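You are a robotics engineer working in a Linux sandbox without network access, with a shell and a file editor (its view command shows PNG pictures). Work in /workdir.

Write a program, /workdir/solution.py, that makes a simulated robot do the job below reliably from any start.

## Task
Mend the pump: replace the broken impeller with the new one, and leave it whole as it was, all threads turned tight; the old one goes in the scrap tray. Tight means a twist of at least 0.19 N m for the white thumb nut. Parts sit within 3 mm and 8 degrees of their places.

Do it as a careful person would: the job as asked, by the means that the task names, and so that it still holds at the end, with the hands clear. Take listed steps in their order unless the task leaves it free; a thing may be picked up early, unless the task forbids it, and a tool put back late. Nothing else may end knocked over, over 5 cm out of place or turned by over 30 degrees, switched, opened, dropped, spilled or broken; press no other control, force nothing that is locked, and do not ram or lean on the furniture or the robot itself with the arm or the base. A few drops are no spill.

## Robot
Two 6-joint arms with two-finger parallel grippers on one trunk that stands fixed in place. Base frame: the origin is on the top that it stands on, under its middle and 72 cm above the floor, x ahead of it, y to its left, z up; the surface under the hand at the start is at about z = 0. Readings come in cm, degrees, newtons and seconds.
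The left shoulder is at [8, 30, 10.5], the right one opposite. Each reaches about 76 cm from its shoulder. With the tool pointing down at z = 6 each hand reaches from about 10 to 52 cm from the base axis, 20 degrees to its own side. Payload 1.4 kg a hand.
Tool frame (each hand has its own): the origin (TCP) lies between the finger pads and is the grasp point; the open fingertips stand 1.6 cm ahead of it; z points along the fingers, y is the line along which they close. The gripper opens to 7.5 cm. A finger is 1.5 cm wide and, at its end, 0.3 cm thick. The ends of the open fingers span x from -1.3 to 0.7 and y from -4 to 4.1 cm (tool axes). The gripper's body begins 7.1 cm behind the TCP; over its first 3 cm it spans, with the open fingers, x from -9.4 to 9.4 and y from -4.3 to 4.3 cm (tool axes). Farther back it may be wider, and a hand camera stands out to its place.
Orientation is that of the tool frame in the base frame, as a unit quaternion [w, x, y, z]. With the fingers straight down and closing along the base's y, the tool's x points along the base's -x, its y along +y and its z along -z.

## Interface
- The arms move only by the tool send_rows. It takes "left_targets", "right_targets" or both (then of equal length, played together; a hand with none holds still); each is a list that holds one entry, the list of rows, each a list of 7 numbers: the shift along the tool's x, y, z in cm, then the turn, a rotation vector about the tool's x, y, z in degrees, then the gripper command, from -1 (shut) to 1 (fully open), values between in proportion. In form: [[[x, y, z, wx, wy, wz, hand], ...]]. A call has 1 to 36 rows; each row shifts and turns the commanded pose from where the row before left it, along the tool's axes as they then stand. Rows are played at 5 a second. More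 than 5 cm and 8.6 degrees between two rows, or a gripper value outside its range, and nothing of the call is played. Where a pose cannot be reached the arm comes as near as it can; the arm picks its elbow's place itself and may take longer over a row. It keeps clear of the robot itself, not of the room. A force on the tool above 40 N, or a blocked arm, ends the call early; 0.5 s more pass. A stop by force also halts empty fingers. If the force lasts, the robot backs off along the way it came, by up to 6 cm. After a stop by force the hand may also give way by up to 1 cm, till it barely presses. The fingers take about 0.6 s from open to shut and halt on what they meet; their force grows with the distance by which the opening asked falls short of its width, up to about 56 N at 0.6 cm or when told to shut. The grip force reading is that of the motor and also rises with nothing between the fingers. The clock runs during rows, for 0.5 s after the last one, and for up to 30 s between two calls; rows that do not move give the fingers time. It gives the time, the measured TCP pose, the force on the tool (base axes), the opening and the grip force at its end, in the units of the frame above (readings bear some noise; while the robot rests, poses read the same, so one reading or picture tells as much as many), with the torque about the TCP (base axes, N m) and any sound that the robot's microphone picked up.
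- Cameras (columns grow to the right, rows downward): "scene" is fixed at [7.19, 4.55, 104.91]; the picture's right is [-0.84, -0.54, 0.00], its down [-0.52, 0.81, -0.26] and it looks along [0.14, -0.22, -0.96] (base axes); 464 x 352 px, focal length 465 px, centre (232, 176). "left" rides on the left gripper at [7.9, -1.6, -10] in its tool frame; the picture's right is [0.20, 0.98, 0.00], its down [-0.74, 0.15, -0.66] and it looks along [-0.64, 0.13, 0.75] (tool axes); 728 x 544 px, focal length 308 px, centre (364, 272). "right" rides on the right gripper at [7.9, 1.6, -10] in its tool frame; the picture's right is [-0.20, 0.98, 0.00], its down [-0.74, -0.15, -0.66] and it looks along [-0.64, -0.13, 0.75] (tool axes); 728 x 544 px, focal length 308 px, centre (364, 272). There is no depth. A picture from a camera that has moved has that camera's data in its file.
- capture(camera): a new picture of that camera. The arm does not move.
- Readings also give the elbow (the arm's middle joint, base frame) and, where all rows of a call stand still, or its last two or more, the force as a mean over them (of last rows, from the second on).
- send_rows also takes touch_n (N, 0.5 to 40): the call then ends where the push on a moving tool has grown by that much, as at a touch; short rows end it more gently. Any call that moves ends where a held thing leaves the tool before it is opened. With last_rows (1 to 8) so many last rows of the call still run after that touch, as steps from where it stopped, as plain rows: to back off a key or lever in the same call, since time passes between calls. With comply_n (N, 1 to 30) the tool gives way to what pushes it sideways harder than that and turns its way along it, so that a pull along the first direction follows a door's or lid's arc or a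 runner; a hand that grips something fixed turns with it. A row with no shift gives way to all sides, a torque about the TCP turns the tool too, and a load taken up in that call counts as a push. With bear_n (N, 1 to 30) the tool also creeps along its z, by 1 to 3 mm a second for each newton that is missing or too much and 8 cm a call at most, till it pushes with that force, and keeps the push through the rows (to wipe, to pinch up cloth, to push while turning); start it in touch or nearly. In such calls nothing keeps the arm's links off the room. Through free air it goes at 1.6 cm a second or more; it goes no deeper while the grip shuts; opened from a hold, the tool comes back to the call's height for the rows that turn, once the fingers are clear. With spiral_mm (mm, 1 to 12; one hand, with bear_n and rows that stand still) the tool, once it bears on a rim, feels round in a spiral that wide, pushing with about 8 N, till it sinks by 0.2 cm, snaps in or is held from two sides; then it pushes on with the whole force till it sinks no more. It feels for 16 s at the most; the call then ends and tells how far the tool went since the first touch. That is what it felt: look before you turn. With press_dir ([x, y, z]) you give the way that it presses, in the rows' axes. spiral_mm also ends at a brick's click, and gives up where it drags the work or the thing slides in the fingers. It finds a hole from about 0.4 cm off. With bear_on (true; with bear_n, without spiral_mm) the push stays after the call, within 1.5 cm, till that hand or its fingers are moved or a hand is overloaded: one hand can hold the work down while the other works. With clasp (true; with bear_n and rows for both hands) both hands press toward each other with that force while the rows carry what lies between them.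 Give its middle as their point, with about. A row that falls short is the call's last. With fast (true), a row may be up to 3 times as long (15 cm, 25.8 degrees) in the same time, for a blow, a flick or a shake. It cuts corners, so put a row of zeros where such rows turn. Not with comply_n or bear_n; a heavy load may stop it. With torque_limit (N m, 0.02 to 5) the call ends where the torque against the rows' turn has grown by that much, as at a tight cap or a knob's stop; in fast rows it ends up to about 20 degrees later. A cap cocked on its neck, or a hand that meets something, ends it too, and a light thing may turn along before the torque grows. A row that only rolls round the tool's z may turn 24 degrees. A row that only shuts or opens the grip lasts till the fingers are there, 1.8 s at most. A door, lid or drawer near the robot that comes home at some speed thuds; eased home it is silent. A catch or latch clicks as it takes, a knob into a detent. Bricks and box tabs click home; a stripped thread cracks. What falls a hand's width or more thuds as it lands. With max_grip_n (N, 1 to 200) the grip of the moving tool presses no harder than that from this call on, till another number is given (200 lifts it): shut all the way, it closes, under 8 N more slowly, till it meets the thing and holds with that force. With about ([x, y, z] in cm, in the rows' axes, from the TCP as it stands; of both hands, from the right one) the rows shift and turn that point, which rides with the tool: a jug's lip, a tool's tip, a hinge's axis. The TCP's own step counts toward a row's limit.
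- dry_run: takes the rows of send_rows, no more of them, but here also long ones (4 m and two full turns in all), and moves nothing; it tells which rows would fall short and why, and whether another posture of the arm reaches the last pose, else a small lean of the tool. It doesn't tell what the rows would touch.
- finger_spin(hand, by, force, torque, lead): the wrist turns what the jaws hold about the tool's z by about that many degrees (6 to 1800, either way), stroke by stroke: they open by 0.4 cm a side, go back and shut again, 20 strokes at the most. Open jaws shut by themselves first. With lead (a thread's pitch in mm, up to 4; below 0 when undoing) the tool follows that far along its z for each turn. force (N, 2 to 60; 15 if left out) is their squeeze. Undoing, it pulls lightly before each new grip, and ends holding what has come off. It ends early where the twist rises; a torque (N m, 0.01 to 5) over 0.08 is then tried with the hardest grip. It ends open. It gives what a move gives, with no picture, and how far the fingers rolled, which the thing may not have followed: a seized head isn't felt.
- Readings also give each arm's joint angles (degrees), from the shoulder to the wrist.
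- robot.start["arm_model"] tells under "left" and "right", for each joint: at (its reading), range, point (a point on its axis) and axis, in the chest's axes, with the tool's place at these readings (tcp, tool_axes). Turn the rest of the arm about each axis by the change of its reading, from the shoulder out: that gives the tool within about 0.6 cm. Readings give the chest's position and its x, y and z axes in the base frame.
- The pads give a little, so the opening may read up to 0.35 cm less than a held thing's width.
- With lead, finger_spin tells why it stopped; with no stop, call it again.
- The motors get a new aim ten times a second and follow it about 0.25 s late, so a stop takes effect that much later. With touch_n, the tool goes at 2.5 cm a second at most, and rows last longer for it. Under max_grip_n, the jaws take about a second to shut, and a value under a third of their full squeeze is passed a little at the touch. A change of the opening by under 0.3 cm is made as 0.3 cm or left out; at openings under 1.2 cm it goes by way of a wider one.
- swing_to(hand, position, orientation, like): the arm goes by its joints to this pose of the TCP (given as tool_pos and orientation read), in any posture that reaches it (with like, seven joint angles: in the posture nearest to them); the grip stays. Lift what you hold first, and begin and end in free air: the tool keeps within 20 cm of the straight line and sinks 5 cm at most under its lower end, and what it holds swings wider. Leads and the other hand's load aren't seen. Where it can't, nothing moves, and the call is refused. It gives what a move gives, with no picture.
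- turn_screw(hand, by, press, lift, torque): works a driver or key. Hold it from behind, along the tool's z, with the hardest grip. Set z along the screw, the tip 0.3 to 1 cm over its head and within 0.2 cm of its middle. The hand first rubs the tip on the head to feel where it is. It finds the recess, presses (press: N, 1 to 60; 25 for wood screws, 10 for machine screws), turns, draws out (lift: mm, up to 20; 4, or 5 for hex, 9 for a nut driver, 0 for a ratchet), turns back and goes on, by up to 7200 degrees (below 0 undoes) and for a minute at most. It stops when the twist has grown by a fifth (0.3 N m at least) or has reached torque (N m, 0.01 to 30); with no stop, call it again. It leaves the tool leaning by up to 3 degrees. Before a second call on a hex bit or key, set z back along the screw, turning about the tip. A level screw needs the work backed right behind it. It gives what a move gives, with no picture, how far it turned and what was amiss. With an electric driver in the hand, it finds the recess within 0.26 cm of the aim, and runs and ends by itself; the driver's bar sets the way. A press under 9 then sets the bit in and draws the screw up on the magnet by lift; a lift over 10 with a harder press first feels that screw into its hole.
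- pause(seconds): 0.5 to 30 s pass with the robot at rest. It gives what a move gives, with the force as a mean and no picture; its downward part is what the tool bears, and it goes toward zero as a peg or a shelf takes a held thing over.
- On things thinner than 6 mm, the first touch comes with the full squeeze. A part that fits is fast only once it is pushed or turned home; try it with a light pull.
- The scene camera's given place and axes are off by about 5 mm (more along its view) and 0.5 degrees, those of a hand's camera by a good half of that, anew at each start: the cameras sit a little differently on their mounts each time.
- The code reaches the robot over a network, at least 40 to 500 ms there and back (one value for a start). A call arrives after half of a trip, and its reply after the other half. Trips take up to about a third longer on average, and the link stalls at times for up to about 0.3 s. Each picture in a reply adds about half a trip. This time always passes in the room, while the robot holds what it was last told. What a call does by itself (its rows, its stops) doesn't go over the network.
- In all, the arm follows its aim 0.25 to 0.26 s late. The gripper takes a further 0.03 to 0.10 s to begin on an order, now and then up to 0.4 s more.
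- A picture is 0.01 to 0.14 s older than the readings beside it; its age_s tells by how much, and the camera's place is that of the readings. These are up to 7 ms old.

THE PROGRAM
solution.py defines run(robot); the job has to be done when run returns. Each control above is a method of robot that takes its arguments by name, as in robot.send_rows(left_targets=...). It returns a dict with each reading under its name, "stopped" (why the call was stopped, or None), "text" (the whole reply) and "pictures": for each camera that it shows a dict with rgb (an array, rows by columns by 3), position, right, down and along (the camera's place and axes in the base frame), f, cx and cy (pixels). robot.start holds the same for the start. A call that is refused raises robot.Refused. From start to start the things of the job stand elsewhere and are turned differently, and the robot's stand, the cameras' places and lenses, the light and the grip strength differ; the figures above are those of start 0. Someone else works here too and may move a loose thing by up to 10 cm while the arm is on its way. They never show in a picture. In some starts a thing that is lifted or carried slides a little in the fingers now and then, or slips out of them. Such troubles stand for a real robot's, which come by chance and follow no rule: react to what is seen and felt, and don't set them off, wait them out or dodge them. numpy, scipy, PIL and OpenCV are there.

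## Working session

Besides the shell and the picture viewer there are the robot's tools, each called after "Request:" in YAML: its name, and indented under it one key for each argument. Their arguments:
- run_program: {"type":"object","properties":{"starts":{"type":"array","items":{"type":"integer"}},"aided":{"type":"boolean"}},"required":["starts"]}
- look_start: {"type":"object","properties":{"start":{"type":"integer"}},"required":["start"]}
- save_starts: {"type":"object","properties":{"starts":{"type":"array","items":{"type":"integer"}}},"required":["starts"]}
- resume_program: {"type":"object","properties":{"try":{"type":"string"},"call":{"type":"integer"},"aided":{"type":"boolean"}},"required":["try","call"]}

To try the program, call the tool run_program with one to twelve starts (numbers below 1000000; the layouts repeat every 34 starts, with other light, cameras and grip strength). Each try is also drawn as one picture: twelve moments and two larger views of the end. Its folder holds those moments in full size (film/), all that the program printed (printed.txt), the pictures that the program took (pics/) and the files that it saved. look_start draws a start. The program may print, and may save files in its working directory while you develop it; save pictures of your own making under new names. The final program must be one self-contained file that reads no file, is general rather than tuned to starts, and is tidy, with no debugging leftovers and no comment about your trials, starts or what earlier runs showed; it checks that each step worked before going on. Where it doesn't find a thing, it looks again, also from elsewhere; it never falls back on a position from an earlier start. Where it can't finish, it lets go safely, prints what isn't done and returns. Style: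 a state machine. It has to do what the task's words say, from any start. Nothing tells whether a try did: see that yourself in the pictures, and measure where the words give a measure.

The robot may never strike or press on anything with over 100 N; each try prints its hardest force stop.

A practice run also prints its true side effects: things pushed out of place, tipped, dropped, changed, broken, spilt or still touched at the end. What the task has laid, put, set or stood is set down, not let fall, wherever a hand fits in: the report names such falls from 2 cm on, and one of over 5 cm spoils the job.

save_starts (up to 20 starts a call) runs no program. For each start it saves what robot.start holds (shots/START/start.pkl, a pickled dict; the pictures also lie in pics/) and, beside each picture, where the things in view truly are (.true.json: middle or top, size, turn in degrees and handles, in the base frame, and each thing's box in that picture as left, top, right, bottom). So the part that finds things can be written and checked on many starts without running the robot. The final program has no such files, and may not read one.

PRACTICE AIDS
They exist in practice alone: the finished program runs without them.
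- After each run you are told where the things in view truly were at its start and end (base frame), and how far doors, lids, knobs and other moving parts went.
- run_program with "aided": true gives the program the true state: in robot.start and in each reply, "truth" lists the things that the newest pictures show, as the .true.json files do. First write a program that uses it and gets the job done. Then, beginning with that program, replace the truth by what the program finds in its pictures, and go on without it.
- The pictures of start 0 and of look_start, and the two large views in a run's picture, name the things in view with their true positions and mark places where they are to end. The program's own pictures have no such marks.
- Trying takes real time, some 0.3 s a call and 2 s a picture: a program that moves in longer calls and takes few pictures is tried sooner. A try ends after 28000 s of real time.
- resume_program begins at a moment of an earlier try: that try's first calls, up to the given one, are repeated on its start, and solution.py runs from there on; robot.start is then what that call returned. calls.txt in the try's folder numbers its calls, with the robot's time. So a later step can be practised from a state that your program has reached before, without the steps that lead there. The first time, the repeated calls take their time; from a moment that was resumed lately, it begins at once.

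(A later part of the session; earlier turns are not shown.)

Request:
run_program:
  starts: [469,459,4081,4082,4083,4084,4086,4090,4092,4098,4106,4110]
  aided: true

```text
start 469: the program ran to its end; ended at 1175 s after 321 calls; force stops 0; side effects: none; picture: runs/041_start469/film.png
truly, at the start (base frame, cm): drain pump body middle [26.1, -7.8, 5.2], turned -44.0 degrees; new impeller middle [26.2, 24.4, 1.9], turned -97.0 degrees; grey pump cover middle [26.9, -7.0, 10.0], turned -44.0 degrees; orange shaft cap middle [26.1, -7.8, 10.3], turned -44.0 degrees; white thumb nut middle [29.8, -3.9, 9.2], turned -44.0 degrees; white thumb nut middle [20.9, -6.5, 9.2], turned -44.0 degrees; white thumb nut middle [27.6, -12.9, 9.2], turned -44.0 degrees; scrap tray top [22.9, -31.5, 0.4], turned -97.0 degrees; blue spares tray middle [26.2, 24.4, 0.6], turned -97.0 degrees; scrap tray middle [22.9, -31.5, 1.3], turned -97.0 degrees; pump leaflet middle [59.2, -4.9, 13.3], turned -90.0 degrees
truly, at the end (base frame, cm): drain pump body middle [26.1, -7.6, 5.2], turned -44.0 degrees; new impeller middle [16.9, 4.4, 1.5], turned -110.0 degrees; grey pump cover middle [39.7, -20.4, 2.1], turned -76.0 degrees; orange shaft cap middle [25.3, -5.2, 7.6], turned -54.0 degrees; white thumb nut middle [40.4, -2.7, 0.8], turned -67.0 degrees; white thumb nut middle [22.6, 5.6, 0.8], turned -165.0 degrees; white thumb nut middle [22.2, 9.2, 0.8], turned -111.0 degrees; broken impeller middle [26.1, -7.6, 8.0], turned 44.0 degrees; scrap tray top [22.9, -31.5, 0.4], turned -97.0 degrees; scrap tray middle [22.9, -31.5, 1.3], turned -97.0 degrees; blue spares tray middle [26.2, 24.4, 0.6], turned -97.0 degrees
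plan [('thumb nut 2', 'out', 8), ('cap', 'out', 0)]
DROP ('thumb nut 2', 'out', 8) (25.02 0.17 13.99 | 0.8 0.3 32.8)
take_off_nut: the thumb nut 2 slipped out of the fingers
DROP ('cap', 'out', 0) (27.12 -7.02 13.46 | 0.7 -0.3 47.3)
take_off_cap: the cap slipped out of the fingers
put_in_order: the fingers did not get the cap
put_in_order: the fingers did not get the cap
put_in_order: the fingers did not get the cap
put_in_order: the fingers did not get the cap
put_in_order: the fingers did not get the cap
put_in_order: the fingers did not get the cap
Stopped at take_off_cap. Not done: thumb nut 1, thumb nut 2, thumb nut 3, cover, cap, old impeller, new impeller.

start 459: the program ran to its end; ended at 1743 s after 511 calls; force stops 0; side effects: none; picture: runs/041_start459/film.png
truly, at the start (base frame, cm): drain pump body middle [35.1, 18.8, 5.2], turned -113.0 degrees; new impeller middle [25.7, 44.4, 1.9], turned -78.0 degrees; grey pump cover middle [36.1, 18.4, 10.0], turned -113.0 degrees; orange shaft cap middle [35.1, 18.8, 10.3], turned -113.0 degrees; white thumb nut middle [40.0, 16.7, 9.2], turned -113.0 degrees; white thumb nut middle [34.4, 24.2, 9.2], turned -113.0 degrees; white thumb nut middle [30.7, 15.6, 9.2], turned -113.0 degrees; scrap tray top [25.8, -9.8, 0.4], turned -115.0 degrees; blue spares tray middle [25.7, 44.4, 0.6], turned -78.0 degrees; pump leaflet middle [59.4, 13.9, 13.3], turned -94.0 degrees; scrap tray middle [25.8, -9.8, 1.3], turned -115.0 degrees
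truly, at the end (base frame, cm): drain pump body middle [35.0, 18.9, 5.2], turned -113.0 degrees; new impeller middle [35.0, 18.9, 8.0], turned -113.0 degrees; grey pump cover middle [16.7, 7.3, 2.1], turned -157.0 degrees; orange shaft cap middle [35.0, 18.9, 10.3], turned -152.0 degrees; white thumb nut middle [28.3, 6.6, 0.8], turned 167.0 degrees; white thumb nut middle [37.4, 33.3, 0.8], turned -169.0 degrees; white thumb nut middle [43.4, 30.7, 0.8], turned 161.0 degrees; broken impeller middle [25.6, -9.9, 1.9], turned -156.0 degrees; scrap tray top [25.8, -9.8, 0.4], turned -115.0 degrees; blue spares tray middle [25.7, 44.4, 0.6], turned -78.0 degrees; scrap tray middle [25.8, -9.8, 1.3], turned -115.0 degrees; pump leaflet middle [59.4, 13.9, 13.3], turned -94.0 degrees
plan [('cap', 'out', 6), ('new impeller', 'in', 9)]
DROP ('cap', 'out', 6) (36.19 13.68 13.41 | -0.6 -0.7 -22.7)
take_off_cap: the cap slipped out of the fingers
DROP ('new impeller', 'in', 9) (36.07 27.38 14.79 | -0.5 -0.7 8.5)
fit_new_impeller: the new impeller slipped out of the fingers
fit_cap: the cap does not stand still and upright
fit_cap: the cap does not stand still and upright
fit_cap: the cap does not stand still and upright
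fit_cover: the cover is not where it was
fit_cover: the cover is not where it was
fit_cover: the cover is not where it was
fit_cover: the cover is not where it was
fit_cover: the cover is not where it was
fit_cover: the cover is not where it was
fit_cover: the cover is not where it was
Stopped at fit_cover. Not done: thumb nut 1, thumb nut 2, thumb nut 3, cover.

start 4081: the program ran to its end; ended at 1307 s after 344 calls; force stops 0; side effects: wj thumb1 on the floor; picture: runs/041_start4081/film.png
truly, at the start (base frame, cm): drain pump body middle [18.2, -6.4, 5.2], turned -78.0 degrees; new impeller middle [24.4, 23.9, 1.9], turned -111.0 degrees; grey pump cover middle [19.3, -6.2, 10.0], turned -78.0 degrees; orange shaft cap middle [18.2, -6.4, 10.3], turned -78.0 degrees; white thumb nut middle [23.5, -5.3, 9.2], turned -78.0 degrees; white thumb nut middle [14.6, -2.4, 9.2], turned -78.0 degrees; white thumb nut middle [16.5, -11.5, 9.2], turned -78.0 degrees; broken impeller middle [18.2, -6.4, 8.0], turned -78.0 degrees; scrap tray top [22.5, -31.7, 0.4], turned -72.0 degrees; blue spares tray middle [24.4, 23.9, 0.6], turned -111.0 degrees; scrap tray middle [22.5, -31.7, 1.3], turned -72.0 degrees; pump leaflet middle [59.7, -2.0, 13.3], turned -88.0 degrees
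truly, at the end (base frame, cm): drain pump body middle [18.2, -6.1, 5.2], turned -79.0 degrees; new impeller middle [31.0, -0.1, 1.5], turned -113.0 degrees; grey pump cover middle [19.3, -5.9, 10.0], turned -79.0 degrees; orange shaft cap middle [18.2, -6.1, 10.3], turned -79.0 degrees; white thumb nut middle [17.4, 7.9, 0.8], turned 168.0 degrees; white thumb nut middle [16.5, -11.2, 9.2], turned -79.0 degrees; broken impeller middle [18.2, -6.1, 8.0], turned -79.0 degrees; scrap tray top [22.5, -31.7, 0.4], turned -72.0 degrees; scrap tray middle [22.5, -31.7, 1.3], turned -72.0 degrees; blue spares tray middle [24.4, 23.9, 0.6], turned -111.0 degrees
plan [('thumb nut 1', 'out', 12), ('thumb nut 2', 'out', 12), ('cap', 'out', 12)]
DROP ('thumb nut 1', 'out', 12) (18.10 6.23 14.62 | 1.5 0.7 21.7)
take_off_nut: the thumb nut 1 slipped out of the fingers
DROP ('thumb nut 2', 'out', 12) (30.13 -3.10 14.43 | 1.1 -0.1 61.1)
take_off_nut: the thumb nut 2 slipped out of the fingers
put_in_order: the thumb nut 2 is not to be found
put_in_order: the thumb nut 2 is not to be found
put_in_order: the thumb nut 2 is not to be found
put_in_order: the thumb nut 2 is not to be found
put_in_order: the thumb nut 2 is not to be found
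Stopped at take_off_nut. Not done: thumb nut 1, thumb nut 2, thumb nut 3, cover, cap, old impeller, new impeller.

start 4082: the program ran to its end; ended at 1421 s after 590 calls; force stops 0; side effects: none; picture: runs/041_start4082/film.png
truly, at the start (base frame, cm): drain pump body middle [14.9, 2.3, 5.2], turned -85.0 degrees; new impeller middle [23.6, 34.0, 1.9], turned -91.0 degrees; grey pump cover middle [16.0, 2.4, 10.0], turned -85.0 degrees; orange shaft cap middle [14.9, 2.3, 10.3], turned -85.0 degrees; white thumb nut middle [20.3, 2.7, 9.2], turned -85.0 degrees; white thumb nut middle [11.8, 6.7, 9.2], turned -85.0 degrees; white thumb nut middle [12.6, -2.6, 9.2], turned -85.0 degrees; scrap tray top [25.0, -21.9, 0.4], turned -102.0 degrees; scrap tray middle [25.0, -21.9, 1.3], turned -102.0 degrees; blue spares tray middle [23.6, 34.0, 0.6], turned -91.0 degrees; pump leaflet middle [57.6, 4.4, 13.3], turned -99.0 degrees
truly, at the end (base frame, cm): drain pump body middle [14.9, 2.5, 5.2], turned -85.0 degrees; grey pump cover middle [15.9, 2.7, 10.0], turned -86.0 degrees; orange shaft cap middle [14.9, 2.5, 10.3], turned -88.0 degrees; white thumb nut middle [20.3, 2.9, 9.2], turned -124.0 degrees; white thumb nut middle [11.8, 7.0, 9.2], turned -79.0 degrees; white thumb nut middle [12.5, -2.4, 9.2], turned 130.0 degrees; broken impeller middle [25.0, -21.4, 1.9], turned -52.0 degrees; scrap tray top [25.0, -21.9, 0.4], turned -102.0 degrees; blue spares tray middle [23.6, 34.0, 0.6], turned -91.0 degrees; scrap tray middle [25.0, -21.9, 1.3], turned -102.0 degrees
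plan [('old impeller', 'out', 3), ('thumb nut 3', 'in', 9)]
DROP ('old impeller', 'out', 3) (17.44 1.41 14.57 | -0.1 -0.3 -71.6)
scrap_old_impeller: the old impeller slipped out of the fingers
The wrist reads 0.41 N m on thumb nut 1.
The wrist reads 0.47 N m on thumb nut 2.
DROP ('thumb nut 3', 'in', 9) (22.39 -2.73 14.09 | 0.1 -0.1 -68.6)
screw_on_nut: the thumb nut 3 slipped out of the fingers
The wrist reads 0.42 N m on thumb nut 3.
The pump is mended.

start 4083: the program ran to its end; ended at 1275 s after 485 calls; force stops 0; side effects: none; picture: runs/041_start4083/film.png
truly, at the start (base frame, cm): drain pump body middle [26.7, -6.6, 5.2], turned -101.0 degrees; new impeller middle [23.9, 23.7, 1.9], turned -91.0 degrees; grey pump cover middle [27.8, -6.8, 10.0], turned -101.0 degrees; orange shaft cap middle [26.7, -6.6, 10.3], turned -101.0 degrees; white thumb nut middle [32.0, -7.6, 9.2], turned -101.0 degrees; white thumb nut middle [24.9, -1.5, 9.2], turned -101.0 degrees; white thumb nut middle [23.2, -10.7, 9.2], turned -101.0 degrees; scrap tray top [22.9, -29.5, 0.4], turned -77.0 degrees; blue spares tray middle [23.9, 23.7, 0.6], turned -91.0 degrees; scrap tray middle [22.9, -29.5, 1.3], turned -77.0 degrees; pump leaflet middle [58.4, -3.6, 13.3], turned -92.0 degrees
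truly, at the end (base frame, cm): drain pump body middle [26.6, -6.6, 5.2], turned -100.0 degrees; new impeller middle [26.6, -6.7, 8.0], turned -101.0 degrees; grey pump cover middle [26.1, -5.5, 10.0], turned 21.0 degrees; orange shaft cap middle [26.6, -6.6, 10.3], turned -99.0 degrees; white thumb nut middle [31.9, -7.6, 9.2], turned -149.0 degrees; white thumb nut middle [24.7, -1.6, 9.2], turned -154.0 degrees; white thumb nut middle [23.1, -10.8, 9.2], turned -134.0 degrees; broken impeller middle [23.3, -29.6, 1.9], turned -88.0 degrees; scrap tray top [22.9, -29.7, 0.4], turned -78.0 degrees; scrap tray middle [22.9, -29.7, 1.3], turned -78.0 degrees; blue spares tray middle [23.9, 23.7, 0.6], turned -91.0 degrees
plan [('cover', 'in', 6), ('thumb nut 2', 'out', 16)]
DROP ('thumb nut 2', 'out', 16) (25.39 8.18 12.14 | 1.1 0.3 3.7)
take_off_nut: the thumb nut 2 slipped out of the fingers
DROP ('cover', 'in', 6) (31.94 -10.65 14.19 | 0.7 -0.2 37.1)
fit_cover: the cover slipped out of the fingers
The wrist reads 0.45 N m on thumb nut 1.
The wrist reads 0.51 N m on thumb nut 2.
The wrist reads 0.42 N m on thumb nut 3.
The pump is mended.

start 4084: the program ran to its end; ended at 1445 s after 498 calls; force stops 0; side effects: none; picture: runs/041_start4084/film.png
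truly, at the start (base frame, cm): drain pump body middle [23.1, -13.9, 5.2], turned -132.0 degrees; grey pump cover middle [23.9, -14.6, 10.0], turned -132.0 degrees; white thumb nut middle [27.1, -17.5, 9.2], turned -132.0 degrees; white thumb nut middle [24.3, -8.6, 9.2], turned -132.0 degrees; white thumb nut middle [18.0, -15.5, 9.2], turned -132.0 degrees; scrap tray top [23.9, -41.5, 0.4], turned -112.0 degrees; blue spares tray middle [25.8, 14.2, 0.6], turned -107.0 degrees; pump leaflet middle [57.5, -15.8, 13.3], turned -86.0 degrees; scrap tray middle [23.9, -41.5, 1.3], turned -112.0 degrees
truly, at the end (base frame, cm): drain pump body middle [23.0, -13.9, 5.2], turned -133.0 degrees; grey pump cover middle [23.8, -14.5, 10.0], turned -132.0 degrees; white thumb nut middle [27.0, -17.6, 9.2], turned -177.0 degrees; white thumb nut middle [24.2, -8.6, 9.2], turned -18.0 degrees; white thumb nut middle [17.9, -15.5, 9.2], turned -148.0 degrees; broken impeller middle [23.9, -39.4, 1.9], turned -164.0 degrees; scrap tray top [23.9, -41.5, 0.4], turned -112.0 degrees; scrap tray middle [23.9, -41.5, 1.3], turned -112.0 degrees; blue spares tray middle [25.8, 14.2, 0.6], turned -107.0 degrees; pump leaflet middle [57.5, -15.8, 13.3], turned -86.0 degrees
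plan [('cover', 'in', 16), ('cover', 'out', 0)]
DROP ('cover', 'out', 0) (23.57 -13.57 14.22 | 0.5 -0.1 42.5)
take_off_cover: the cover slipped out of the fingers
DROP ('cover', 'in', 16) (34.92 -23.28 12.94 | 0.3 -0.9 13.2)
fit_cover: the cover slipped out of the fingers
The wrist reads 0.47 N m on thumb nut 1.
The wrist reads 0.46 N m on thumb nut 2.
The wrist reads 0.43 N m on thumb nut 3.
The pump is mended.

start 4086: the program ran to its end; ended at 2116 s after 687 calls; force stops 0; side effects: none; picture: runs/041_start4086/film.png
truly, at the start (base frame, cm): drain pump body middle [20.2, -4.4, 5.2], turned -51.0 degrees; new impeller middle [24.9, 22.0, 1.9], turned -83.0 degrees; grey pump cover middle [21.0, -3.7, 10.0], turned -51.0 degrees; orange shaft cap middle [20.2, -4.4, 10.3], turned -51.0 degrees; white thumb nut middle [24.4, -1.0, 9.2], turned -51.0 degrees; white thumb nut middle [15.1, -2.5, 9.2], turned -51.0 degrees; white thumb nut middle [21.1, -9.7, 9.2], turned -51.0 degrees; scrap tray top [22.8, -29.8, 0.4], turned -96.0 degrees; blue spares tray middle [24.9, 22.0, 0.6], turned -83.0 degrees; scrap tray middle [22.8, -29.8, 1.3], turned -96.0 degrees; pump leaflet middle [59.7, -5.5, 13.3], turned -96.0 degrees
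truly, at the end (base frame, cm): drain pump body middle [20.0, -4.5, 5.2], turned -50.0 degrees; new impeller middle [20.0, -4.5, 8.0], turned 127.0 degrees; grey pump cover middle [20.8, -3.8, 10.0], turned -49.0 degrees; orange shaft cap middle [20.0, -4.5, 10.3], turned -47.0 degrees; white thumb nut middle [24.2, -1.0, 9.2], turned -80.0 degrees; white thumb nut middle [15.0, -2.6, 9.2], turned -161.0 degrees; white thumb nut middle [21.0, -9.8, 9.2], turned -90.0 degrees; broken impeller middle [23.0, -29.2, 1.9], turned -49.0 degrees; scrap tray top [22.8, -29.8, 0.4], turned -96.0 degrees; scrap tray middle [22.8, -29.8, 1.3], turned -96.0 degrees; blue spares tray middle [25.1, 22.2, 0.6], turned -81.0 degrees
plan [('cover', 'out', 12), ('new impeller', 'in', 0)]
DROP ('cover', 'out', 12) (32.24 -9.09 14.48 | 0.3 -0.7 37.9)
take_off_cover: the cover slipped out of the fingers
DROP ('new impeller', 'in', 0) (20.22 -3.98 14.57 | 0.5 -0.3 35.5)
fit_new_impeller: the new impeller slipped out of the fingers
put_in_order: the fingers did not get the new impeller
fit_new_impeller: the fingers did not get the new impeller
The wrist reads 0.41 N m on thumb nut 1.
The wrist reads 0.43 N m on thumb nut 2.
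The wrist reads 0.42 N m on thumb nut 3.
The pump is mended.

start 4090: the program ran to its end; ended at 1433 s after 367 calls; force stops 0; side effects: wj broken was dropped, not set down; picture: runs/041_start4090/film.png
truly, at the start (base frame, cm): drain pump body middle [25.7, -7.7, 5.2], turned -54.0 degrees; new impeller middle [24.0, 22.6, 1.9], turned -99.0 degrees; grey pump cover middle [26.6, -7.1, 10.0], turned -54.0 degrees; orange shaft cap middle [25.7, -7.7, 10.3], turned -54.0 degrees; white thumb nut middle [30.1, -4.6, 9.2], turned -54.0 degrees; white thumb nut middle [20.8, -5.5, 9.2], turned -54.0 degrees; white thumb nut middle [26.3, -13.1, 9.2], turned -54.0 degrees; scrap tray top [23.2, -31.6, 0.4], turned -69.0 degrees; blue spares tray middle [24.0, 22.6, 0.6], turned -99.0 degrees; scrap tray middle [23.2, -31.6, 1.3], turned -69.0 degrees; pump leaflet middle [56.7, -4.2, 13.3], turned -97.0 degrees
truly, at the end (base frame, cm): drain pump body middle [25.5, -7.8, 5.2], turned -54.0 degrees; new impeller middle [15.8, 3.6, 1.5], turned -107.0 degrees; grey pump cover middle [43.1, -34.3, 2.1], turned -110.0 degrees; orange shaft cap middle [32.5, 6.4, 0.8], turned -109.0 degrees; white thumb nut middle [34.0, -18.9, 0.8], turned -137.0 degrees; white thumb nut middle [23.4, 7.8, 0.8], turned -164.0 degrees; white thumb nut middle [39.0, 0.4, 0.8], turned -67.0 degrees; broken impeller middle [30.9, -15.6, 3.2], turned -84.0 degrees; scrap tray top [23.2, -31.6, 0.4], turned -69.0 degrees; scrap tray middle [23.2, -31.6, 1.3], turned -69.0 degrees; blue spares tray middle [24.2, 22.8, 0.6], turned -99.0 degrees
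plan [('old impeller', 'out', 0), ('old impeller', 'out', 9)]
DROP ('old impeller', 'out', 0) (25.95 -7.46 14.72 | 0.3 -0.1 48.4)
scrap_old_impeller: the old impeller slipped out of the fingers
put_in_order: the fingers did not get the old impeller
DROP ('old impeller', 'out', 9) (32.11 -15.05 14.79 | 0.2 -0.1 30.3)
put_in_order: the old impeller slipped out of the fingers
put_in_order: the old impeller is not to be found
scrap_old_impeller: the fingers did not get the old impeller
scrap_old_impeller: the fingers did not get the old impeller
scrap_old_impeller: the fingers did not get the old impeller
Stopped at scrap_old_impeller. Not done: thumb nut 1, thumb nut 2, thumb nut 3, cover, cap, old impeller, new impeller.

start 4092: the program ran to its end; ended at 1225 s after 497 calls; force stops 0; side effects: none; picture: runs/041_start4092/film.png
truly, at the start (base frame, cm): drain pump body middle [32.4, -14.6, 5.2], turned -112.0 degrees; new impeller middle [24.9, 13.6, 1.9], turned -84.0 degrees; grey pump cover middle [33.4, -15.0, 10.0], turned -112.0 degrees; orange shaft cap middle [32.4, -14.6, 10.3], turned -112.0 degrees; white thumb nut middle [37.4, -16.7, 9.2], turned -112.0 degrees; white thumb nut middle [31.6, -9.3, 9.2], turned -112.0 degrees; white thumb nut middle [28.1, -17.9, 9.2], turned -112.0 degrees; blue spares tray middle [24.9, 13.6, 0.6], turned -84.0 degrees; pump leaflet middle [56.5, -14.6, 13.3], turned -84.0 degrees; scrap tray middle [25.0, -41.9, 1.3], turned -79.0 degrees
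truly, at the end (base frame, cm): drain pump body middle [32.1, -14.7, 5.2], turned -110.0 degrees; grey pump cover middle [33.1, -15.1, 10.0], turned -110.0 degrees; orange shaft cap middle [32.1, -14.7, 10.3], turned -100.0 degrees; white thumb nut middle [37.2, -16.5, 9.2], turned -35.0 degrees; white thumb nut middle [31.1, -9.4, 9.2], turned -140.0 degrees; white thumb nut middle [28.0, -18.2, 9.2], turned 68.0 degrees; broken impeller middle [25.1, -41.1, 1.9], turned -172.0 degrees; scrap tray top [25.0, -41.9, 0.4], turned -79.0 degrees; scrap tray middle [25.0, -41.9, 1.3], turned -79.0 degrees; blue spares tray middle [24.9, 13.6, 0.6], turned -84.0 degrees; pump leaflet middle [56.5, -14.6, 13.3], turned -84.0 degrees
plan [('cap', 'out', 9), ('thumb nut 3', 'in', 9)]
DROP ('cap', 'out', 9) (36.88 -23.41 13.79 | -0.1 -0.4 12.2)
take_off_cap: the cap slipped out of the fingers
The wrist reads 0.43 N m on thumb nut 1.
The wrist reads 0.41 N m on thumb nut 2.
DROP ('thumb nut 3', 'in', 9) (32.76 -6.01 13.88 | -0.4 -0.2 17.9)
screw_on_nut: the thumb nut 3 slipped out of the fingers
The wrist reads 0.43 N m on thumb nut 3.
The pump is mended.

start 4098: the program ran to its end; ended at 1292 s after 423 calls; force stops 0; side effects: none; picture: runs/041_start4098/film.png
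truly, at the start (base frame, cm): drain pump body middle [32.5, -6.5, 5.2], turned -49.0 degrees; new impeller middle [24.6, 17.9, 1.9], turned -90.0 degrees; grey pump cover middle [33.4, -5.8, 10.0], turned -49.0 degrees; orange shaft cap middle [32.5, -6.5, 10.3], turned -49.0 degrees; white thumb nut middle [36.6, -2.9, 9.2], turned -49.0 degrees; white thumb nut middle [27.4, -4.7, 9.2], turned -49.0 degrees; white thumb nut middle [33.5, -11.8, 9.2], turned -49.0 degrees; scrap tray top [23.5, -34.9, 0.4], turned -74.0 degrees; blue spares tray middle [24.6, 17.9, 0.6], turned -90.0 degrees; scrap tray middle [23.5, -34.9, 1.3], turned -74.0 degrees; pump leaflet middle [57.5, -8.0, 13.3], turned -88.0 degrees
truly, at the end (base frame, cm): drain pump body middle [32.5, -6.5, 5.2], turned -49.0 degrees; new impeller middle [32.5, -6.5, 8.0], turned -168.0 degrees; grey pump cover middle [43.2, -38.3, 2.1], turned -104.0 degrees; orange shaft cap middle [35.9, -11.0, 5.4], turned -58.0 degrees; white thumb nut middle [35.2, -22.1, 0.8], turned -4.0 degrees; white thumb nut middle [19.2, -12.1, 0.8], turned -114.0 degrees; white thumb nut middle [23.9, -17.9, 0.8], turned -88.0 degrees; broken impeller middle [22.2, -34.1, 1.9], turned -45.0 degrees; scrap tray top [21.9, -35.1, 0.4], turned -75.0 degrees; scrap tray middle [21.9, -35.1, 1.3], turned -75.0 degrees; blue spares tray middle [24.6, 17.9, 0.6], turned -90.0 degrees; pump leaflet middle [57.5, -8.0, 13.3], turned -88.0 degrees
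plan [('cap', 'in', 6), ('thumb nut 2', 'in', 3)]
DROP ('cap', 'in', 6) (35.50 -10.19 13.43 | 0.6 -0.8 34.0)
fit_cap: the cap slipped out of the fingers
put_in_order: the fingers did not get the cap
put_in_order: the cap is not to be found
put_in_order: the cap is not to be found
fit_cap: the fingers do not get at the cap
fit_cap: the fingers do not get at the cap
fit_cap: the fingers do not get at the cap
Stopped at fit_cap. Not done: thumb nut 1, thumb nut 2, thumb nut 3, cover, cap.

start 4106: the program ran to its end; ended at 885 s after 288 calls; force stops 0; side effects: none; picture: runs/041_start4106/film.png
truly, at the start (base frame, cm): drain pump body middle [15.5, 14.2, 5.2], turned -154.0 degrees; new impeller middle [20.1, 37.7, 1.9], turned -89.0 degrees; grey pump cover middle [16.0, 13.3, 10.0], turned -154.0 degrees; orange shaft cap middle [15.5, 14.2, 10.3], turned -154.0 degrees; white thumb nut middle [17.9, 9.4, 9.2], turned -154.0 degrees; white thumb nut middle [18.5, 18.7, 9.2], turned -154.0 degrees; white thumb nut middle [10.2, 14.6, 9.2], turned -154.0 degrees; scrap tray top [18.9, -16.9, 0.4], turned -89.0 degrees; pump leaflet middle [52.7, 10.4, 13.3], turned -89.0 degrees; blue spares tray middle [20.1, 37.7, 0.6], turned -89.0 degrees; scrap tray middle [18.9, -16.9, 1.3], turned -89.0 degrees
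truly, at the end (base frame, cm): 
plan [('cover', 'in', 6), ('thumb nut 1', 'out', 16)]
DROP ('thumb nut 1', 'out', 16) (31.30 15.70 10.44 | 0.7 0.5 -68.9)
take_off_nut: the thumb nut 1 slipped out of the fingers
DROP ('cover', 'in', 6) (20.24 9.62 14.72 | 0.7 -0.2 -61.0)
fit_cover: the cover slipped out of the fingers
fit_cover: the fingers do not get at the cover
fit_cover: the fingers do not get at the cover
fit_cover: the fingers do not get at the cover
fit_cover: the fingers do not get at the cover
fit_cover: the fingers do not get at the cover
fit_cover: the fingers do not get at the cover
Stopped at fit_cover. Not done: thumb nut 1, thumb nut 2, thumb nut 3, cover.

start 4110: the program ran to its end; ended at 1366 s after 521 calls; force stops 0; side effects: none; picture: runs/041_start4110/film.png
truly, at the start (base frame, cm): drain pump body middle [30.4, 18.2, 5.2], turned -27.0 degrees; new impeller middle [23.7, 43.4, 1.9], turned -85.0 degrees; grey pump cover middle [30.9, 19.2, 10.0], turned -27.0 degrees; white thumb nut middle [32.9, 23.0, 9.2], turned -27.0 degrees; white thumb nut middle [25.0, 18.0, 9.2], turned -27.0 degrees; white thumb nut middle [33.3, 13.7, 9.2], turned -27.0 degrees; scrap tray top [24.4, -9.6, 0.4], turned -88.0 degrees; pump leaflet middle [57.4, 14.1, 13.3], turned -92.0 degrees; blue spares tray middle [23.7, 43.4, 0.6], turned -85.0 degrees; scrap tray middle [24.4, -9.6, 1.3], turned -88.0 degrees
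truly, at the end (base frame, cm): drain pump body middle [29.9, 18.6, 5.2], turned -28.0 degrees; grey pump cover middle [30.3, 19.6, 10.0], turned -28.0 degrees; orange shaft cap middle [29.9, 18.6, 10.3], turned -29.0 degrees; white thumb nut middle [32.4, 23.4, 9.2], turned -101.0 degrees; white thumb nut middle [24.5, 18.4, 9.2], turned -66.0 degrees; white thumb nut middle [32.8, 14.0, 9.2], turned -61.0 degrees; broken impeller middle [24.6, -8.8, 1.9], turned 50.0 degrees; scrap tray top [24.5, -10.0, 0.4], turned -88.0 degrees; blue spares tray middle [23.7, 43.4, 0.6], turned -85.0 degrees; scrap tray middle [24.5, -10.0, 1.3], turned -88.0 degrees; pump leaflet middle [57.4, 14.1, 13.3], turned -92.0 degrees
plan [('new impeller', 'in', 3), ('old impeller', 'out', 9)]
DROP ('old impeller', 'out', 9) (31.44 10.70 14.82 | -0.1 -0.3 -37.3)
scrap_old_impeller: the old impeller slipped out of the fingers
DROP ('new impeller', 'in', 3) (30.38 20.59 14.88 | -0.0 -0.3 -30.9)
fit_new_impeller: the new impeller slipped out of the fingers
screw_on_nut: the thumb nut 1 is not where it was
The wrist reads 0.42 N m on thumb nut 1.
The wrist reads 0.47 N m on thumb nut 2.
The wrist reads 0.42 N m on thumb nut 3.
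The pump is mended.
```

```bash
cd /workdir && ls && cat build.sh && wc -l src/*.py && ls runs | grep 041
```

```text
build.sh
dev
old
pics
runs
shots
solution.py
src
start0
#!/bin/bash
# ./build.sh            -> final solution.py (log lines stripped)
# ./build.sh x1 x2 ...  -> dev solution.py (core + hook + dev files)
cd /workdir
cat src/*.py > dev/core.py
cat dev/core.py dev/hook.py > dev/lib.py
if [ $# -gt 0 ]; then cat dev/lib.py > solution.py; for f in "$@"; do cat dev/$f.py >> solution.py; done
else grep -vE '^\s*log\(' dev/core.py | python3 -c "import sys;print(sys.stdin.read().rstrip())" > solution.py; fi
python3 -c "import ast;ast.parse(open('solution.py').read())"
   124 src/a_geometry.py
   357 src/b_vision.py
   101 src/c_shapes.py
   248 src/d_arm.py
   309 src/e_bench.py
   270 src/f1_mover.py
   302 src/f2_handler.py
   445 src/f3_fitter.py
   259 src/g_job.py
  2415 total
041_start4081
041_start4082
041_start4083
041_start4084
041_start4086
041_start4090
041_start4092
041_start4098
041_start4106
041_start4110
041_start459
041_start469
```

```bash
cd /workdir && grep -n "== state\|not where\|Trouble\|trouble" runs/041_start459/log.txt | head -80; ls runs/041_start459 | head -150 | tr '\n' ' '
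```

```text
402:fit_cover: the cover is not where it was
413:fit_cover: the cover is not where it was
424:fit_cover: the cover is not where it was
435:fit_cover: the cover is not where it was
446:fit_cover: the cover is not where it was
457:fit_cover: the cover is not where it was
468:fit_cover: the cover is not where it was
calls.pk calls.txt film film.png log.txt pics printed.txt solution.py state_000_survey.pk state_011_get_ready.pk state_022_fetch_spare.pk state_022_put_in_order.pk state_022_take_off_nut.pk state_055_take_off_nut.pk state_088_take_off_nut.pk state_120_take_off_cover.pk state_120_take_off_nut.pk state_137_take_off_cap.pk state_149_back_off.pk state_150_put_in_order.pk state_155_scrap_old_impeller.pk state_155_take_off_cap.pk state_172_fit_new_impeller.pk state_185_back_off.pk state_186_put_in_order.pk state_205_fit_new_impeller.pk state_244_fit_cap.pk state_282_back_off.pk state_284_fit_cap.pk state_284_put_in_order.pk state_320_back_off.pk state_322_fit_cap.pk state_322_put_in_order.pk state_358_back_off.pk state_360_fit_cap.pk state_360_put_in_order.pk state_430_fit_cover.pk state_435_back_off.pk state_437_put_in_order.pk state_442_fit_cover.pk state_447_back_off.pk state_449_put_in_order.pk state_454_fit_cover.pk state_459_back_off.pk state_461_put_in_order.pk state_466_fit_cover.pk state_471_back_off.pk state_473_put_in_order.pk state_478_fit_cover.pk state_483_back_off.pk state_485_put_in_order.pk state_490_fit_cover.pk state_495_back_off.pk state_497_put_in_order.pk state_502_fit_cover.pk state_507_give_up.pk v018_first.pkl v018_first.png v020_first.pkl v020_first.png v022_first.pkl v022_first.png v025_pump.pkl v025_pump.png v030_pump.pkl v030_pump.png v036_pump.pkl v036_pump.png v042_pump.pkl v042_pump.png v051_load.pkl v051_load.png v055_thumb_nut_1.pkl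 v055_thumb_nut_1.png v058_pump.pkl v058_pump.png v063_pump.pkl v063_pump.png v069_pump.pkl v069_pump.png v075_pump.pkl v075_pump.png v084_load.pkl v084_load.png v088_thumb_nut_2.pkl v088_thumb_nut_2.png v091_pump.pkl v091_pump.png v096_pump.pkl v096_pump.png v102_pump.pkl v102_pump.png v108_pump.pkl v108_pump.png v116_load.pkl v116_load.png v120_thumb_nut_3.pkl v120_thumb_nut_3.png v123_pump.pkl v123_pump.png v125_pump.pkl v125_pump.png v131_load.pkl v131_load.png v133_load.pkl v133_load.png v137_cover.pkl v137_cover.png v140_pump.pkl v140_pump.png v142_pump.pkl v142_pump.png v148_load.pkl v148_load.png v153_search.pkl v153_search.png v155_search.pkl v155_search.png v158_pump.pkl v158_pump.png v160_pump.pkl v160_pump.png v166_load.pkl v166_load.png v168_load.pkl v168_load.png v172_old_impeller.pkl v172_old_impeller.png v176_new_impeller.pkl v176_new_impeller.png v178_new_impeller.pkl v178_new_impeller.png v184_load.pkl v184_load.png v189_search.pkl v189_search.png v191_search.pkl v191_search.png v193_search.pkl v193_search.png v195_search.pkl v195_search.png v197_search.pkl v197_search.png v201_search.pkl v201_search.png v203_search.pkl v203_search.png v205_search.pkl v205_search.png 
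```

```bash
cd /workdir && cat src/e_bench.py
```

```text
# ---------------------------------------------------------------- the bench

class Part:
    """A loose part: its looks, how it is gripped and fitted, and where it is."""

    def __init__(self, name, outline, seat, radius, height, width, hold, entry, inside, period, tilts, warmth,
                 yaws=(0,)):
        self.name, self.outline = name, outline
        self.all_round = outline  # with the edges that show only when it has tipped over
        self.rim = None           # where it is taken then, if not at its usual grip
        self.seat = seat      # its pose in the pump
        self.radius, self.height = radius, height
        self.width = width    # of the piece that the fingers grip
        self.hold = hold      # the height of the fingertips over its foot
        self.entry = entry    # how far over its seat it meets its stud or shaft,
        self.inside = inside  # and under which height it counts as on it
        self.period = period  # the turn after which it fits again
        self.yaws = yaws      # the turns at which it looks different
        self.tilts = tilts    # those at which it may come to rest after a fall
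        self.warmth = warmth  # by how much its colour is warmer than the table's: at the least, at the most
        self.small = radius < 2
        self.leeway = (1, 1, 0.05, 0.3, 0.3, 10) if self.small else (1, 1, 0.3, 1.5, 1.5, 5)  # for fits on a floor
        self.fitted = True
        self.missed = False   # the fingers or the camera did not find it there
        self.stuck = False    # a pull on it lifts the whole pump
        self.proud = 0.0      # how far it was seen to stand over its seat
        self.undone = 0.0     # how far a nut is turned off its seat
        self.berth = None     # the spot on the table that is kept free for it
        self.place = None     # its pose while it lies on the bench
        self.lost = False     # it is not at that place, and has to be looked for
        self.fallen = False   # it may lie there any way up
        self.gripped = None   # its pose in the tool's axes as it was gripped,
        self.held = None      # and as it was last seen there
        self.misjudged = 0.0  # how much higher it sits in the fingers than pictures show
        self.tried = []       # the ways in which the hand has failed to get it

    @property
    def spot(self):
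        return apply(self.place, self.outline.middle)[:2]

    @property
    def standing(self):
        return tilt_of(self.place) < 30

    @property
    def handle(self):
        """The height along its axis, and the width, at which the fingers take it as it lies."""
        return self.rim if self.rim and not self.standing else ((self.hold + self.height) / 2, self.width)

    @property
    def narrowest(self):
        return min(self.width, self.height)

    @property
    def bulk(self):
        return [(0, 0, self.radius, 0, 1.0), (0, 0, self.width / 2, 0, self.height)]

    def outline_at(self, place):
        return self.outline if tilt_of(place) < 60 else self.all_round

    def lowest(self, place):
        return float(min(apply(place, self.outline.points)[:, 2].min(), place[2, 3]))

    def attitudes(self, tilt):
        """The poses in which it lies on a floor at this tilt, with its middle over the origin."""
        yaws = range(0, 360, 20 if self.small else 6) if 0 < tilt < 180 else yaw_of(self.place) + np.array(self.yaws)
        tipped = pose(turn=(0, tilt, 0)) @ upright(0, 0, 0, -30 if tilt else 0)  # between two lugs or vanes
        places = [turn @ tipped @ pose(-self.outline.middle) for turn in turned(yaws)]
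        return [shifted(place, (0, 0, -self.lowest(place))) for place in places]

    def grasp(self, yaw, lift=0.0):
        """The tool pose at which it is gripped where it stands, or this far over that."""
        return self.place @ gripping(0, 0, self.hold + lift, yaw - yaw_of(self.place))


class Tray:
    """A square tray, known by its colour."""

    FLOOR = 0.4

    def __init__(self, name, height, coloured):
        self.name, self.height, self.coloured = name, height, coloured
        self.place = None

    def find(self, view):
        """Look in a picture for a square of the tray's colour with bare table round it; whether it was found."""
        def cells(xs, ys):
            return np.stack(np.meshgrid(np.arange(*xs, 0.5), np.arange(*ys, 0.5), [0.7 * self.height]), -1)[:, :, 0]

        spots = cells((-2, 55), (-64, 64))
        red, blue = view.hues(spots).transpose(2, 0, 1)
        own = self.coloured(red, blue) & (np.linalg.norm(spots - view.eye, axis=2) < 1.8 * view.eye[2])
        evidence = np.where(own, 1.0, -1.0 * (red - blue > 0.4))
        matches = []
        for turn in turned(range(0, 90, 5)):
            beyond = outside_box(turn, cells((-12, 12.5), (-12, 12.5)), 7, 7)
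            match = cv2.filter2D(evidence, -1, np.where(beyond < 0, 1.0, -1.0 * (beyond < 1.5))) / (beyond < 0).sum()
            matches.append((match.max(), shifted(turn, spots.reshape(-1, 3)[match.argmax()] * (1, 1, 0))))
        score, place = max(matches, key=lambda match: match[0])
        share = own[outside_box(place, spots, 7, 7) < 0].mean()
        log(self.name, (round(float(score), 2), round(float(share), 2), place))
        expected = self.place is not None and norm((place - self.place)[:2, 3]) < 2 and share > 0.65
        found = score > (0.48 if expected else 0.58) and share > 0.38
        if found:
            self.place = place
        return found

    def holds(self, part):
        """Whether the part lies on the tray's floor."""
        return outside_box(self.place, (*part.spot, 0), 4.2, 4.2) < 0 and not 10 < tilt_of(part.place) < 115


def is_red(red, blue):
    return (red > 0.28) & (red + blue > 0.2)


def is_blue(red, blue):
    return (blue > 0) & (blue - red > 0.13) & (red < -0.08)


class Bench:
    """What stands on the table, and the room that it leaves for a hand."""

    FIXTURES = [(0, 0, 2.2, 0, 100), (0, 0, 5, 0, 8),       # the robot's mast
                (6, -30, 7.5, 0, 14), (6, 30, 7.5, 0, 14)]  # and its arms' feet

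    def __init__(self):
        self.pump = self.leaflet = self.shelf = None
        self.scrap = Tray("scrap tray", 2.5, is_red)
        self.spares = Tray("spares tray", 1.2, is_blue)
        self.nuts = [Part(f"thumb nut {k + 1}", nut_outline(), upright(*stud, NUT_SEAT), radius=1.3, height=1.5,
                          width=2.4, hold=0.45, entry=0.8, inside=0.7, period=30, tilts=(0, 38, 90, 180),
                          warmth=(-9, -0.3))
                     for k, stud in enumerate(STUDS)]
        self.cover = Part("cover", cover_outline(), upright(0, 0, COVER_SEAT), radius=6.4, height=4.2,
                          width=3.4, hold=1.3, entry=1.4, inside=1.1, period=360, yaws=range(-60, 60, 5),
                          tilts=(0, 123), warmth=(-9, -0.4))
        self.cap = Part("cap", cap_outline(), upright(0, 0, CAP_SEAT), radius=0.9, height=1.5,
                        width=1.6, hold=0.3, entry=0.8, inside=0.5, period=360, tilts=(0, 90, 180), warmth=(0.5, 9))
        impeller = dict(seat=upright(0, 0, IMPELLER_SEAT), radius=2.9, height=3.0,
                        width=1.65, hold=1.6, entry=3.8, inside=3.5, period=60, tilts=(0, 131))
        self.old = Part("old impeller", impeller_outline(()), warmth=(-0.16, 9), **impeller)
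        self.new = Part("new impeller", impeller_outline(range(30, 360, 60)), warmth=(-9, -0.3),
                        yaws=range(-30, 30, 10), **impeller)
        self.cover.all_round = cover_outline(all_round=True)
        self.old.rim = self.new.rim = (0.3, 5.8)
        self.new.fitted = False
        self.parts = [*self.nuts, self.cover, self.cap, self.old, self.new]

    # ---- looks

    def pump_outline(self):
        shape = body_outline(not self.cover.fitted)
        for part in self.parts:
            if part.fitted:
                shape.join(part.outline, part.seat, edges=part is self.cover or part in self.nuts)
        return shape

    def find_pump(self, view):
        """Look for the pump in a picture of the whole table; whether it was found."""
        fits = view.hunt(self.pump_outline(), grid((12, 44), (-32, 32), 8), 8, turned(range(0, 360, 10)),
                         (1, 1, 0.5, 0.7, 0.7, 4), 12)
        log("scene pump", [(round(fit.score, 2), f6(fit.place)) for fit in fits[:1]])
        for fit in fits:
            change = None if self.pump is None else offset(self.pump, fit.place)
            expected = change is not None and norm(change[:2]) < 12 and abs(change[5]) < 45
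            if fit.score > (0.38 if expected else 0.55):
                self.pump = upright(*fit.place[:2, 3], 0, yaw_of(fit.place))
                return True
        return False

    def find_leaflet(self, view):
        """Look for the leaflet that stands behind the pump; whether it was found."""
        spots = [] if self.pump is None else grid((38, 62), self.pump[1, 3] + np.array([-9, 9]), 6)
        fits = view.hunt(leaflet_outline(), spots, 6, turned(range(-24, 25, 3)), (1, 1, 0.3, 0.5, 0.5, 3), 8)
        log("scene leaflet", [(round(fit.score, 2), f6(fit.place)) for fit in fits[:1]])
        found = bool(fits) and fits[0].score > 0.5
        if found:
            self.leaflet = upright(*fits[0].place[:2, 3], 0, yaw_of(fits[0].place))
        return found

    def hides(self, view, points):
        """Which of these points near the table lie behind the pump or the leaflet."""
        behind = self.off_leaflet(points) < -0.5
        points, eye = (apply(inv(self.pump), p) for p in (points, view.eye))
        return behind | behind_cylinders(points, eye, self.pump_outline().solids) & (points[:, 2] < 4.5)

    def colour_test(self, view, part):
        """A test of whether a picture shows the part's colour at a pose. Glare and shade may hide most of it."""
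        table = np.array([s for s in grid((2, 50), (-56, 56), 4) if self.elbow_room(s[:2]) > 0.5])
        table = table[view.shows(table)]
        if len(table) < 3:
            return lambda place: True
        plain = np.percentile(view.hues(table) @ (1, -1), 75)
        face = [view.camera[:3, :2] @ polar(share * min(part.radius, 2.5), angle)
                for share in (0.4, 0.7) for angle in range(0, 360, 20)]

        def test(place):
            warmer = view.hues(apply(place, part.outline.middle) + face) @ (1, -1) - plain
            return np.mean((part.warmth[0] < warmer) & (warmer < part.warmth[1])) > 0.2

        return test

    def is_part(self, view, part, fit):
        """Whether a fit is a good one of this part, rather than of another, of a drawing or of the table's grain."""
        outline, middle = part.outline_at(fit.place), apply(fit.place, part.outline.middle)
        alike = [p for p in self.parts if p is not part and not p.lost and p.radius > part.radius - 1]
        places = [(p, self.pump @ p.seat if p.fitted else p.place) for p in alike]
        if any(place is not None and norm(apply(place, p.outline.middle) - middle) < 1.5 for p, place in places):
            return False
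        if fit.score < 0.55 or fit.count < 0.3 * len(part.outline.points) or view.filled(outline, fit.place) > 0.8:
            return False
        aloft = part.lowest(fit.place) > 2.5 and norm(middle[:2] - self.pump[:2, 3]) > 7
        if aloft or self.hides(view, [middle])[0] or view.crosswise(outline, fit.place) < 0.22:
            return False
        return self.colour_test(view, part)(fit.place)

    # ---- room

    def place_shelf(self):
        """A shelf overhangs the table to the left of the job's things; work out its near corner from them."""
        marks = ((self.leaflet, (-22.6, 36.5)), (self.spares.place, (0.7, 9.5)), (self.scrap.place, (1.5, 63.5)))
        if self.spares.place is not None or self.scrap.place is not None:
            corners = [place[:2, 3] + step for place, step in marks if place is not None]
            self.shelf = np.array([*np.mean(corners, 0), 33.0])

    def shelf_room(self, spheres):
        return float((np.linalg.norm(np.maximum(self.shelf - spheres[:, :3], 0), axis=1) - spheres[:, 3]).min())

    def off_leaflet(self, points):
        """How far each point lies in front of the leaflet, or beside it."""
        x, y, z = apply(inv(self.leaflet), points).T
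        return np.maximum(0.47 * z - 0.88 * x, np.abs(y) - 21)

    def headroom(self, tool, closely=False):
        """How far the hand's body stays from the table, the leaflet, the fixtures and the pump, roughly or closely."""
        points = apply(tool, HAND)
        pump = [(0, 0, 2.0, 0, 12.1), (0, 0, 6.8, 0, 10), (0, 0, 8.8, 0, 7.5)]
        if closely:
            studs = [(*stud, 1.3, 0, 10) if nut.fitted else (*stud, 0.5, 0, 9.4) for stud, nut in zip(STUDS, self.nuts)]
            pump = self.pump_outline().solids + OUTLET + studs
        return float(np.min([clear_of(pump, apply(inv(self.pump), points)), clear_of(self.FIXTURES, points),
                             self.off_leaflet(points) - 0.5, points[:, 2]]))

    def snags(self, points, gap):
        """How many of these points come nearer than gap to anything that stands on the table."""
        things = [(self.pump, self.pump_outline().solids + OUTLET), (np.eye(4), self.FIXTURES)]
        things += [(part.place, part.bulk) for part in self.parts if part.place is not None]
        gaps = [clear_of(solids, apply(inv(place), points)) for place, solids in things]
        for place, halves, top in ((self.pump, (8.4, 6.67), 0.75), (self.pump @ pose((2.2, 0, 0)), (5.2, 3), 5)):
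            gaps.append(np.maximum(outside_box(place, points, *halves), points[:, 2] - top))  # base plate and motor
        for tray in (self.scrap, self.spares):
            gaps.append(np.maximum(np.abs(outside_box(tray.place, points, 6.8, 6.8)) - 0.5, points[:, 2] - tray.height))
        return int((np.min([*gaps, self.off_leaflet(points)], 0) < gap).sum())

    def elbow_room(self, spot, ignore=None):
        """How far a spot on the table lies from everything that stands there or is to lie there."""
        boxes = [(self.leaflet @ pose((10, 0, 0)), 11, 22), (self.pump, 8.5, 7.5), (self.scrap.place, 7, 7),
                 (self.spares.place, 7, 7), (pose((6, -30, 0)), 6, 11), (pose((6, 30, 0)), 6, 11)]
        gaps = [norm(spot) - 6] + [outside_box(place, (*spot, 0), *halves) for place, *halves in boxes]
        for part in self.parts:
            taken = part.berth if part.place is None else part.spot
            if taken is not None and part is not ignore:
                gaps.append(norm(spot - taken) - part.radius)
        return float(min(gaps))

    def floor(self, spot):
        """The height of what a part lies on at this spot."""
        point = (*spot[:2], 0)
        in_pump = apply(inv(self.pump), point)[:2]
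        if min(norm(in_pump - stud) for stud in STUDS) < 0.6:
            return NUT_SEAT + 0.6
        if norm(in_pump) < 4:
            return NUT_SEAT if self.cover.fitted else IMPELLER_SEAT + 0.7 * (self.old.fitted or self.new.fitted)
        if any(outside_box(tray.place, point, 6.7, 6.7) < 0 for tray in (self.scrap, self.spares)):
            return Tray.FLOOR
        return 0.75 if outside_box(self.pump, point, 8.4, 6.67) < 0 else 0.0

    def passing_height(self, spot):
        """The height at which fingertips, or the foot of what they hold, pass over a spot."""
        return float(np.interp(norm(spot - self.pump[:2, 3]), (13, 19), (self.ceiling, 6.0)))

    @property
    def ceiling(self):
        return 13.5 if self.cover.fitted else 13.0


def clear_of(solids, points):
    """How far each point lies from the nearest of these upright cylinders (x, y, radius, low, high)."""
    x, y, z = points.T
    return np.min([np.max([np.hypot(x - a, y - b) - radius, low - z, z - high], 0)
                   for a, b, radius, low, high in solids], 0)


def apart(spheres, others):
    return float((cdist(spheres[:, :3], others[:, :3]) - spheres[:, 3:] - others[:, 3]).min(initial=99))


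def outside_box(place, points, half_x, half_y):
    beyond = np.abs(apply(inv(place), points))[..., :2] - (half_x, half_y)
    return np.linalg.norm(np.maximum(beyond, 0), axis=-1) + np.minimum(beyond.max(-1), 0)


def levelled(place, height):
    """The upright pose with the same turn and the same point at this height."""
    x, y, z = apply(place, (0, 0, height))
    return upright(x, y, z - height, yaw_of(place))
```

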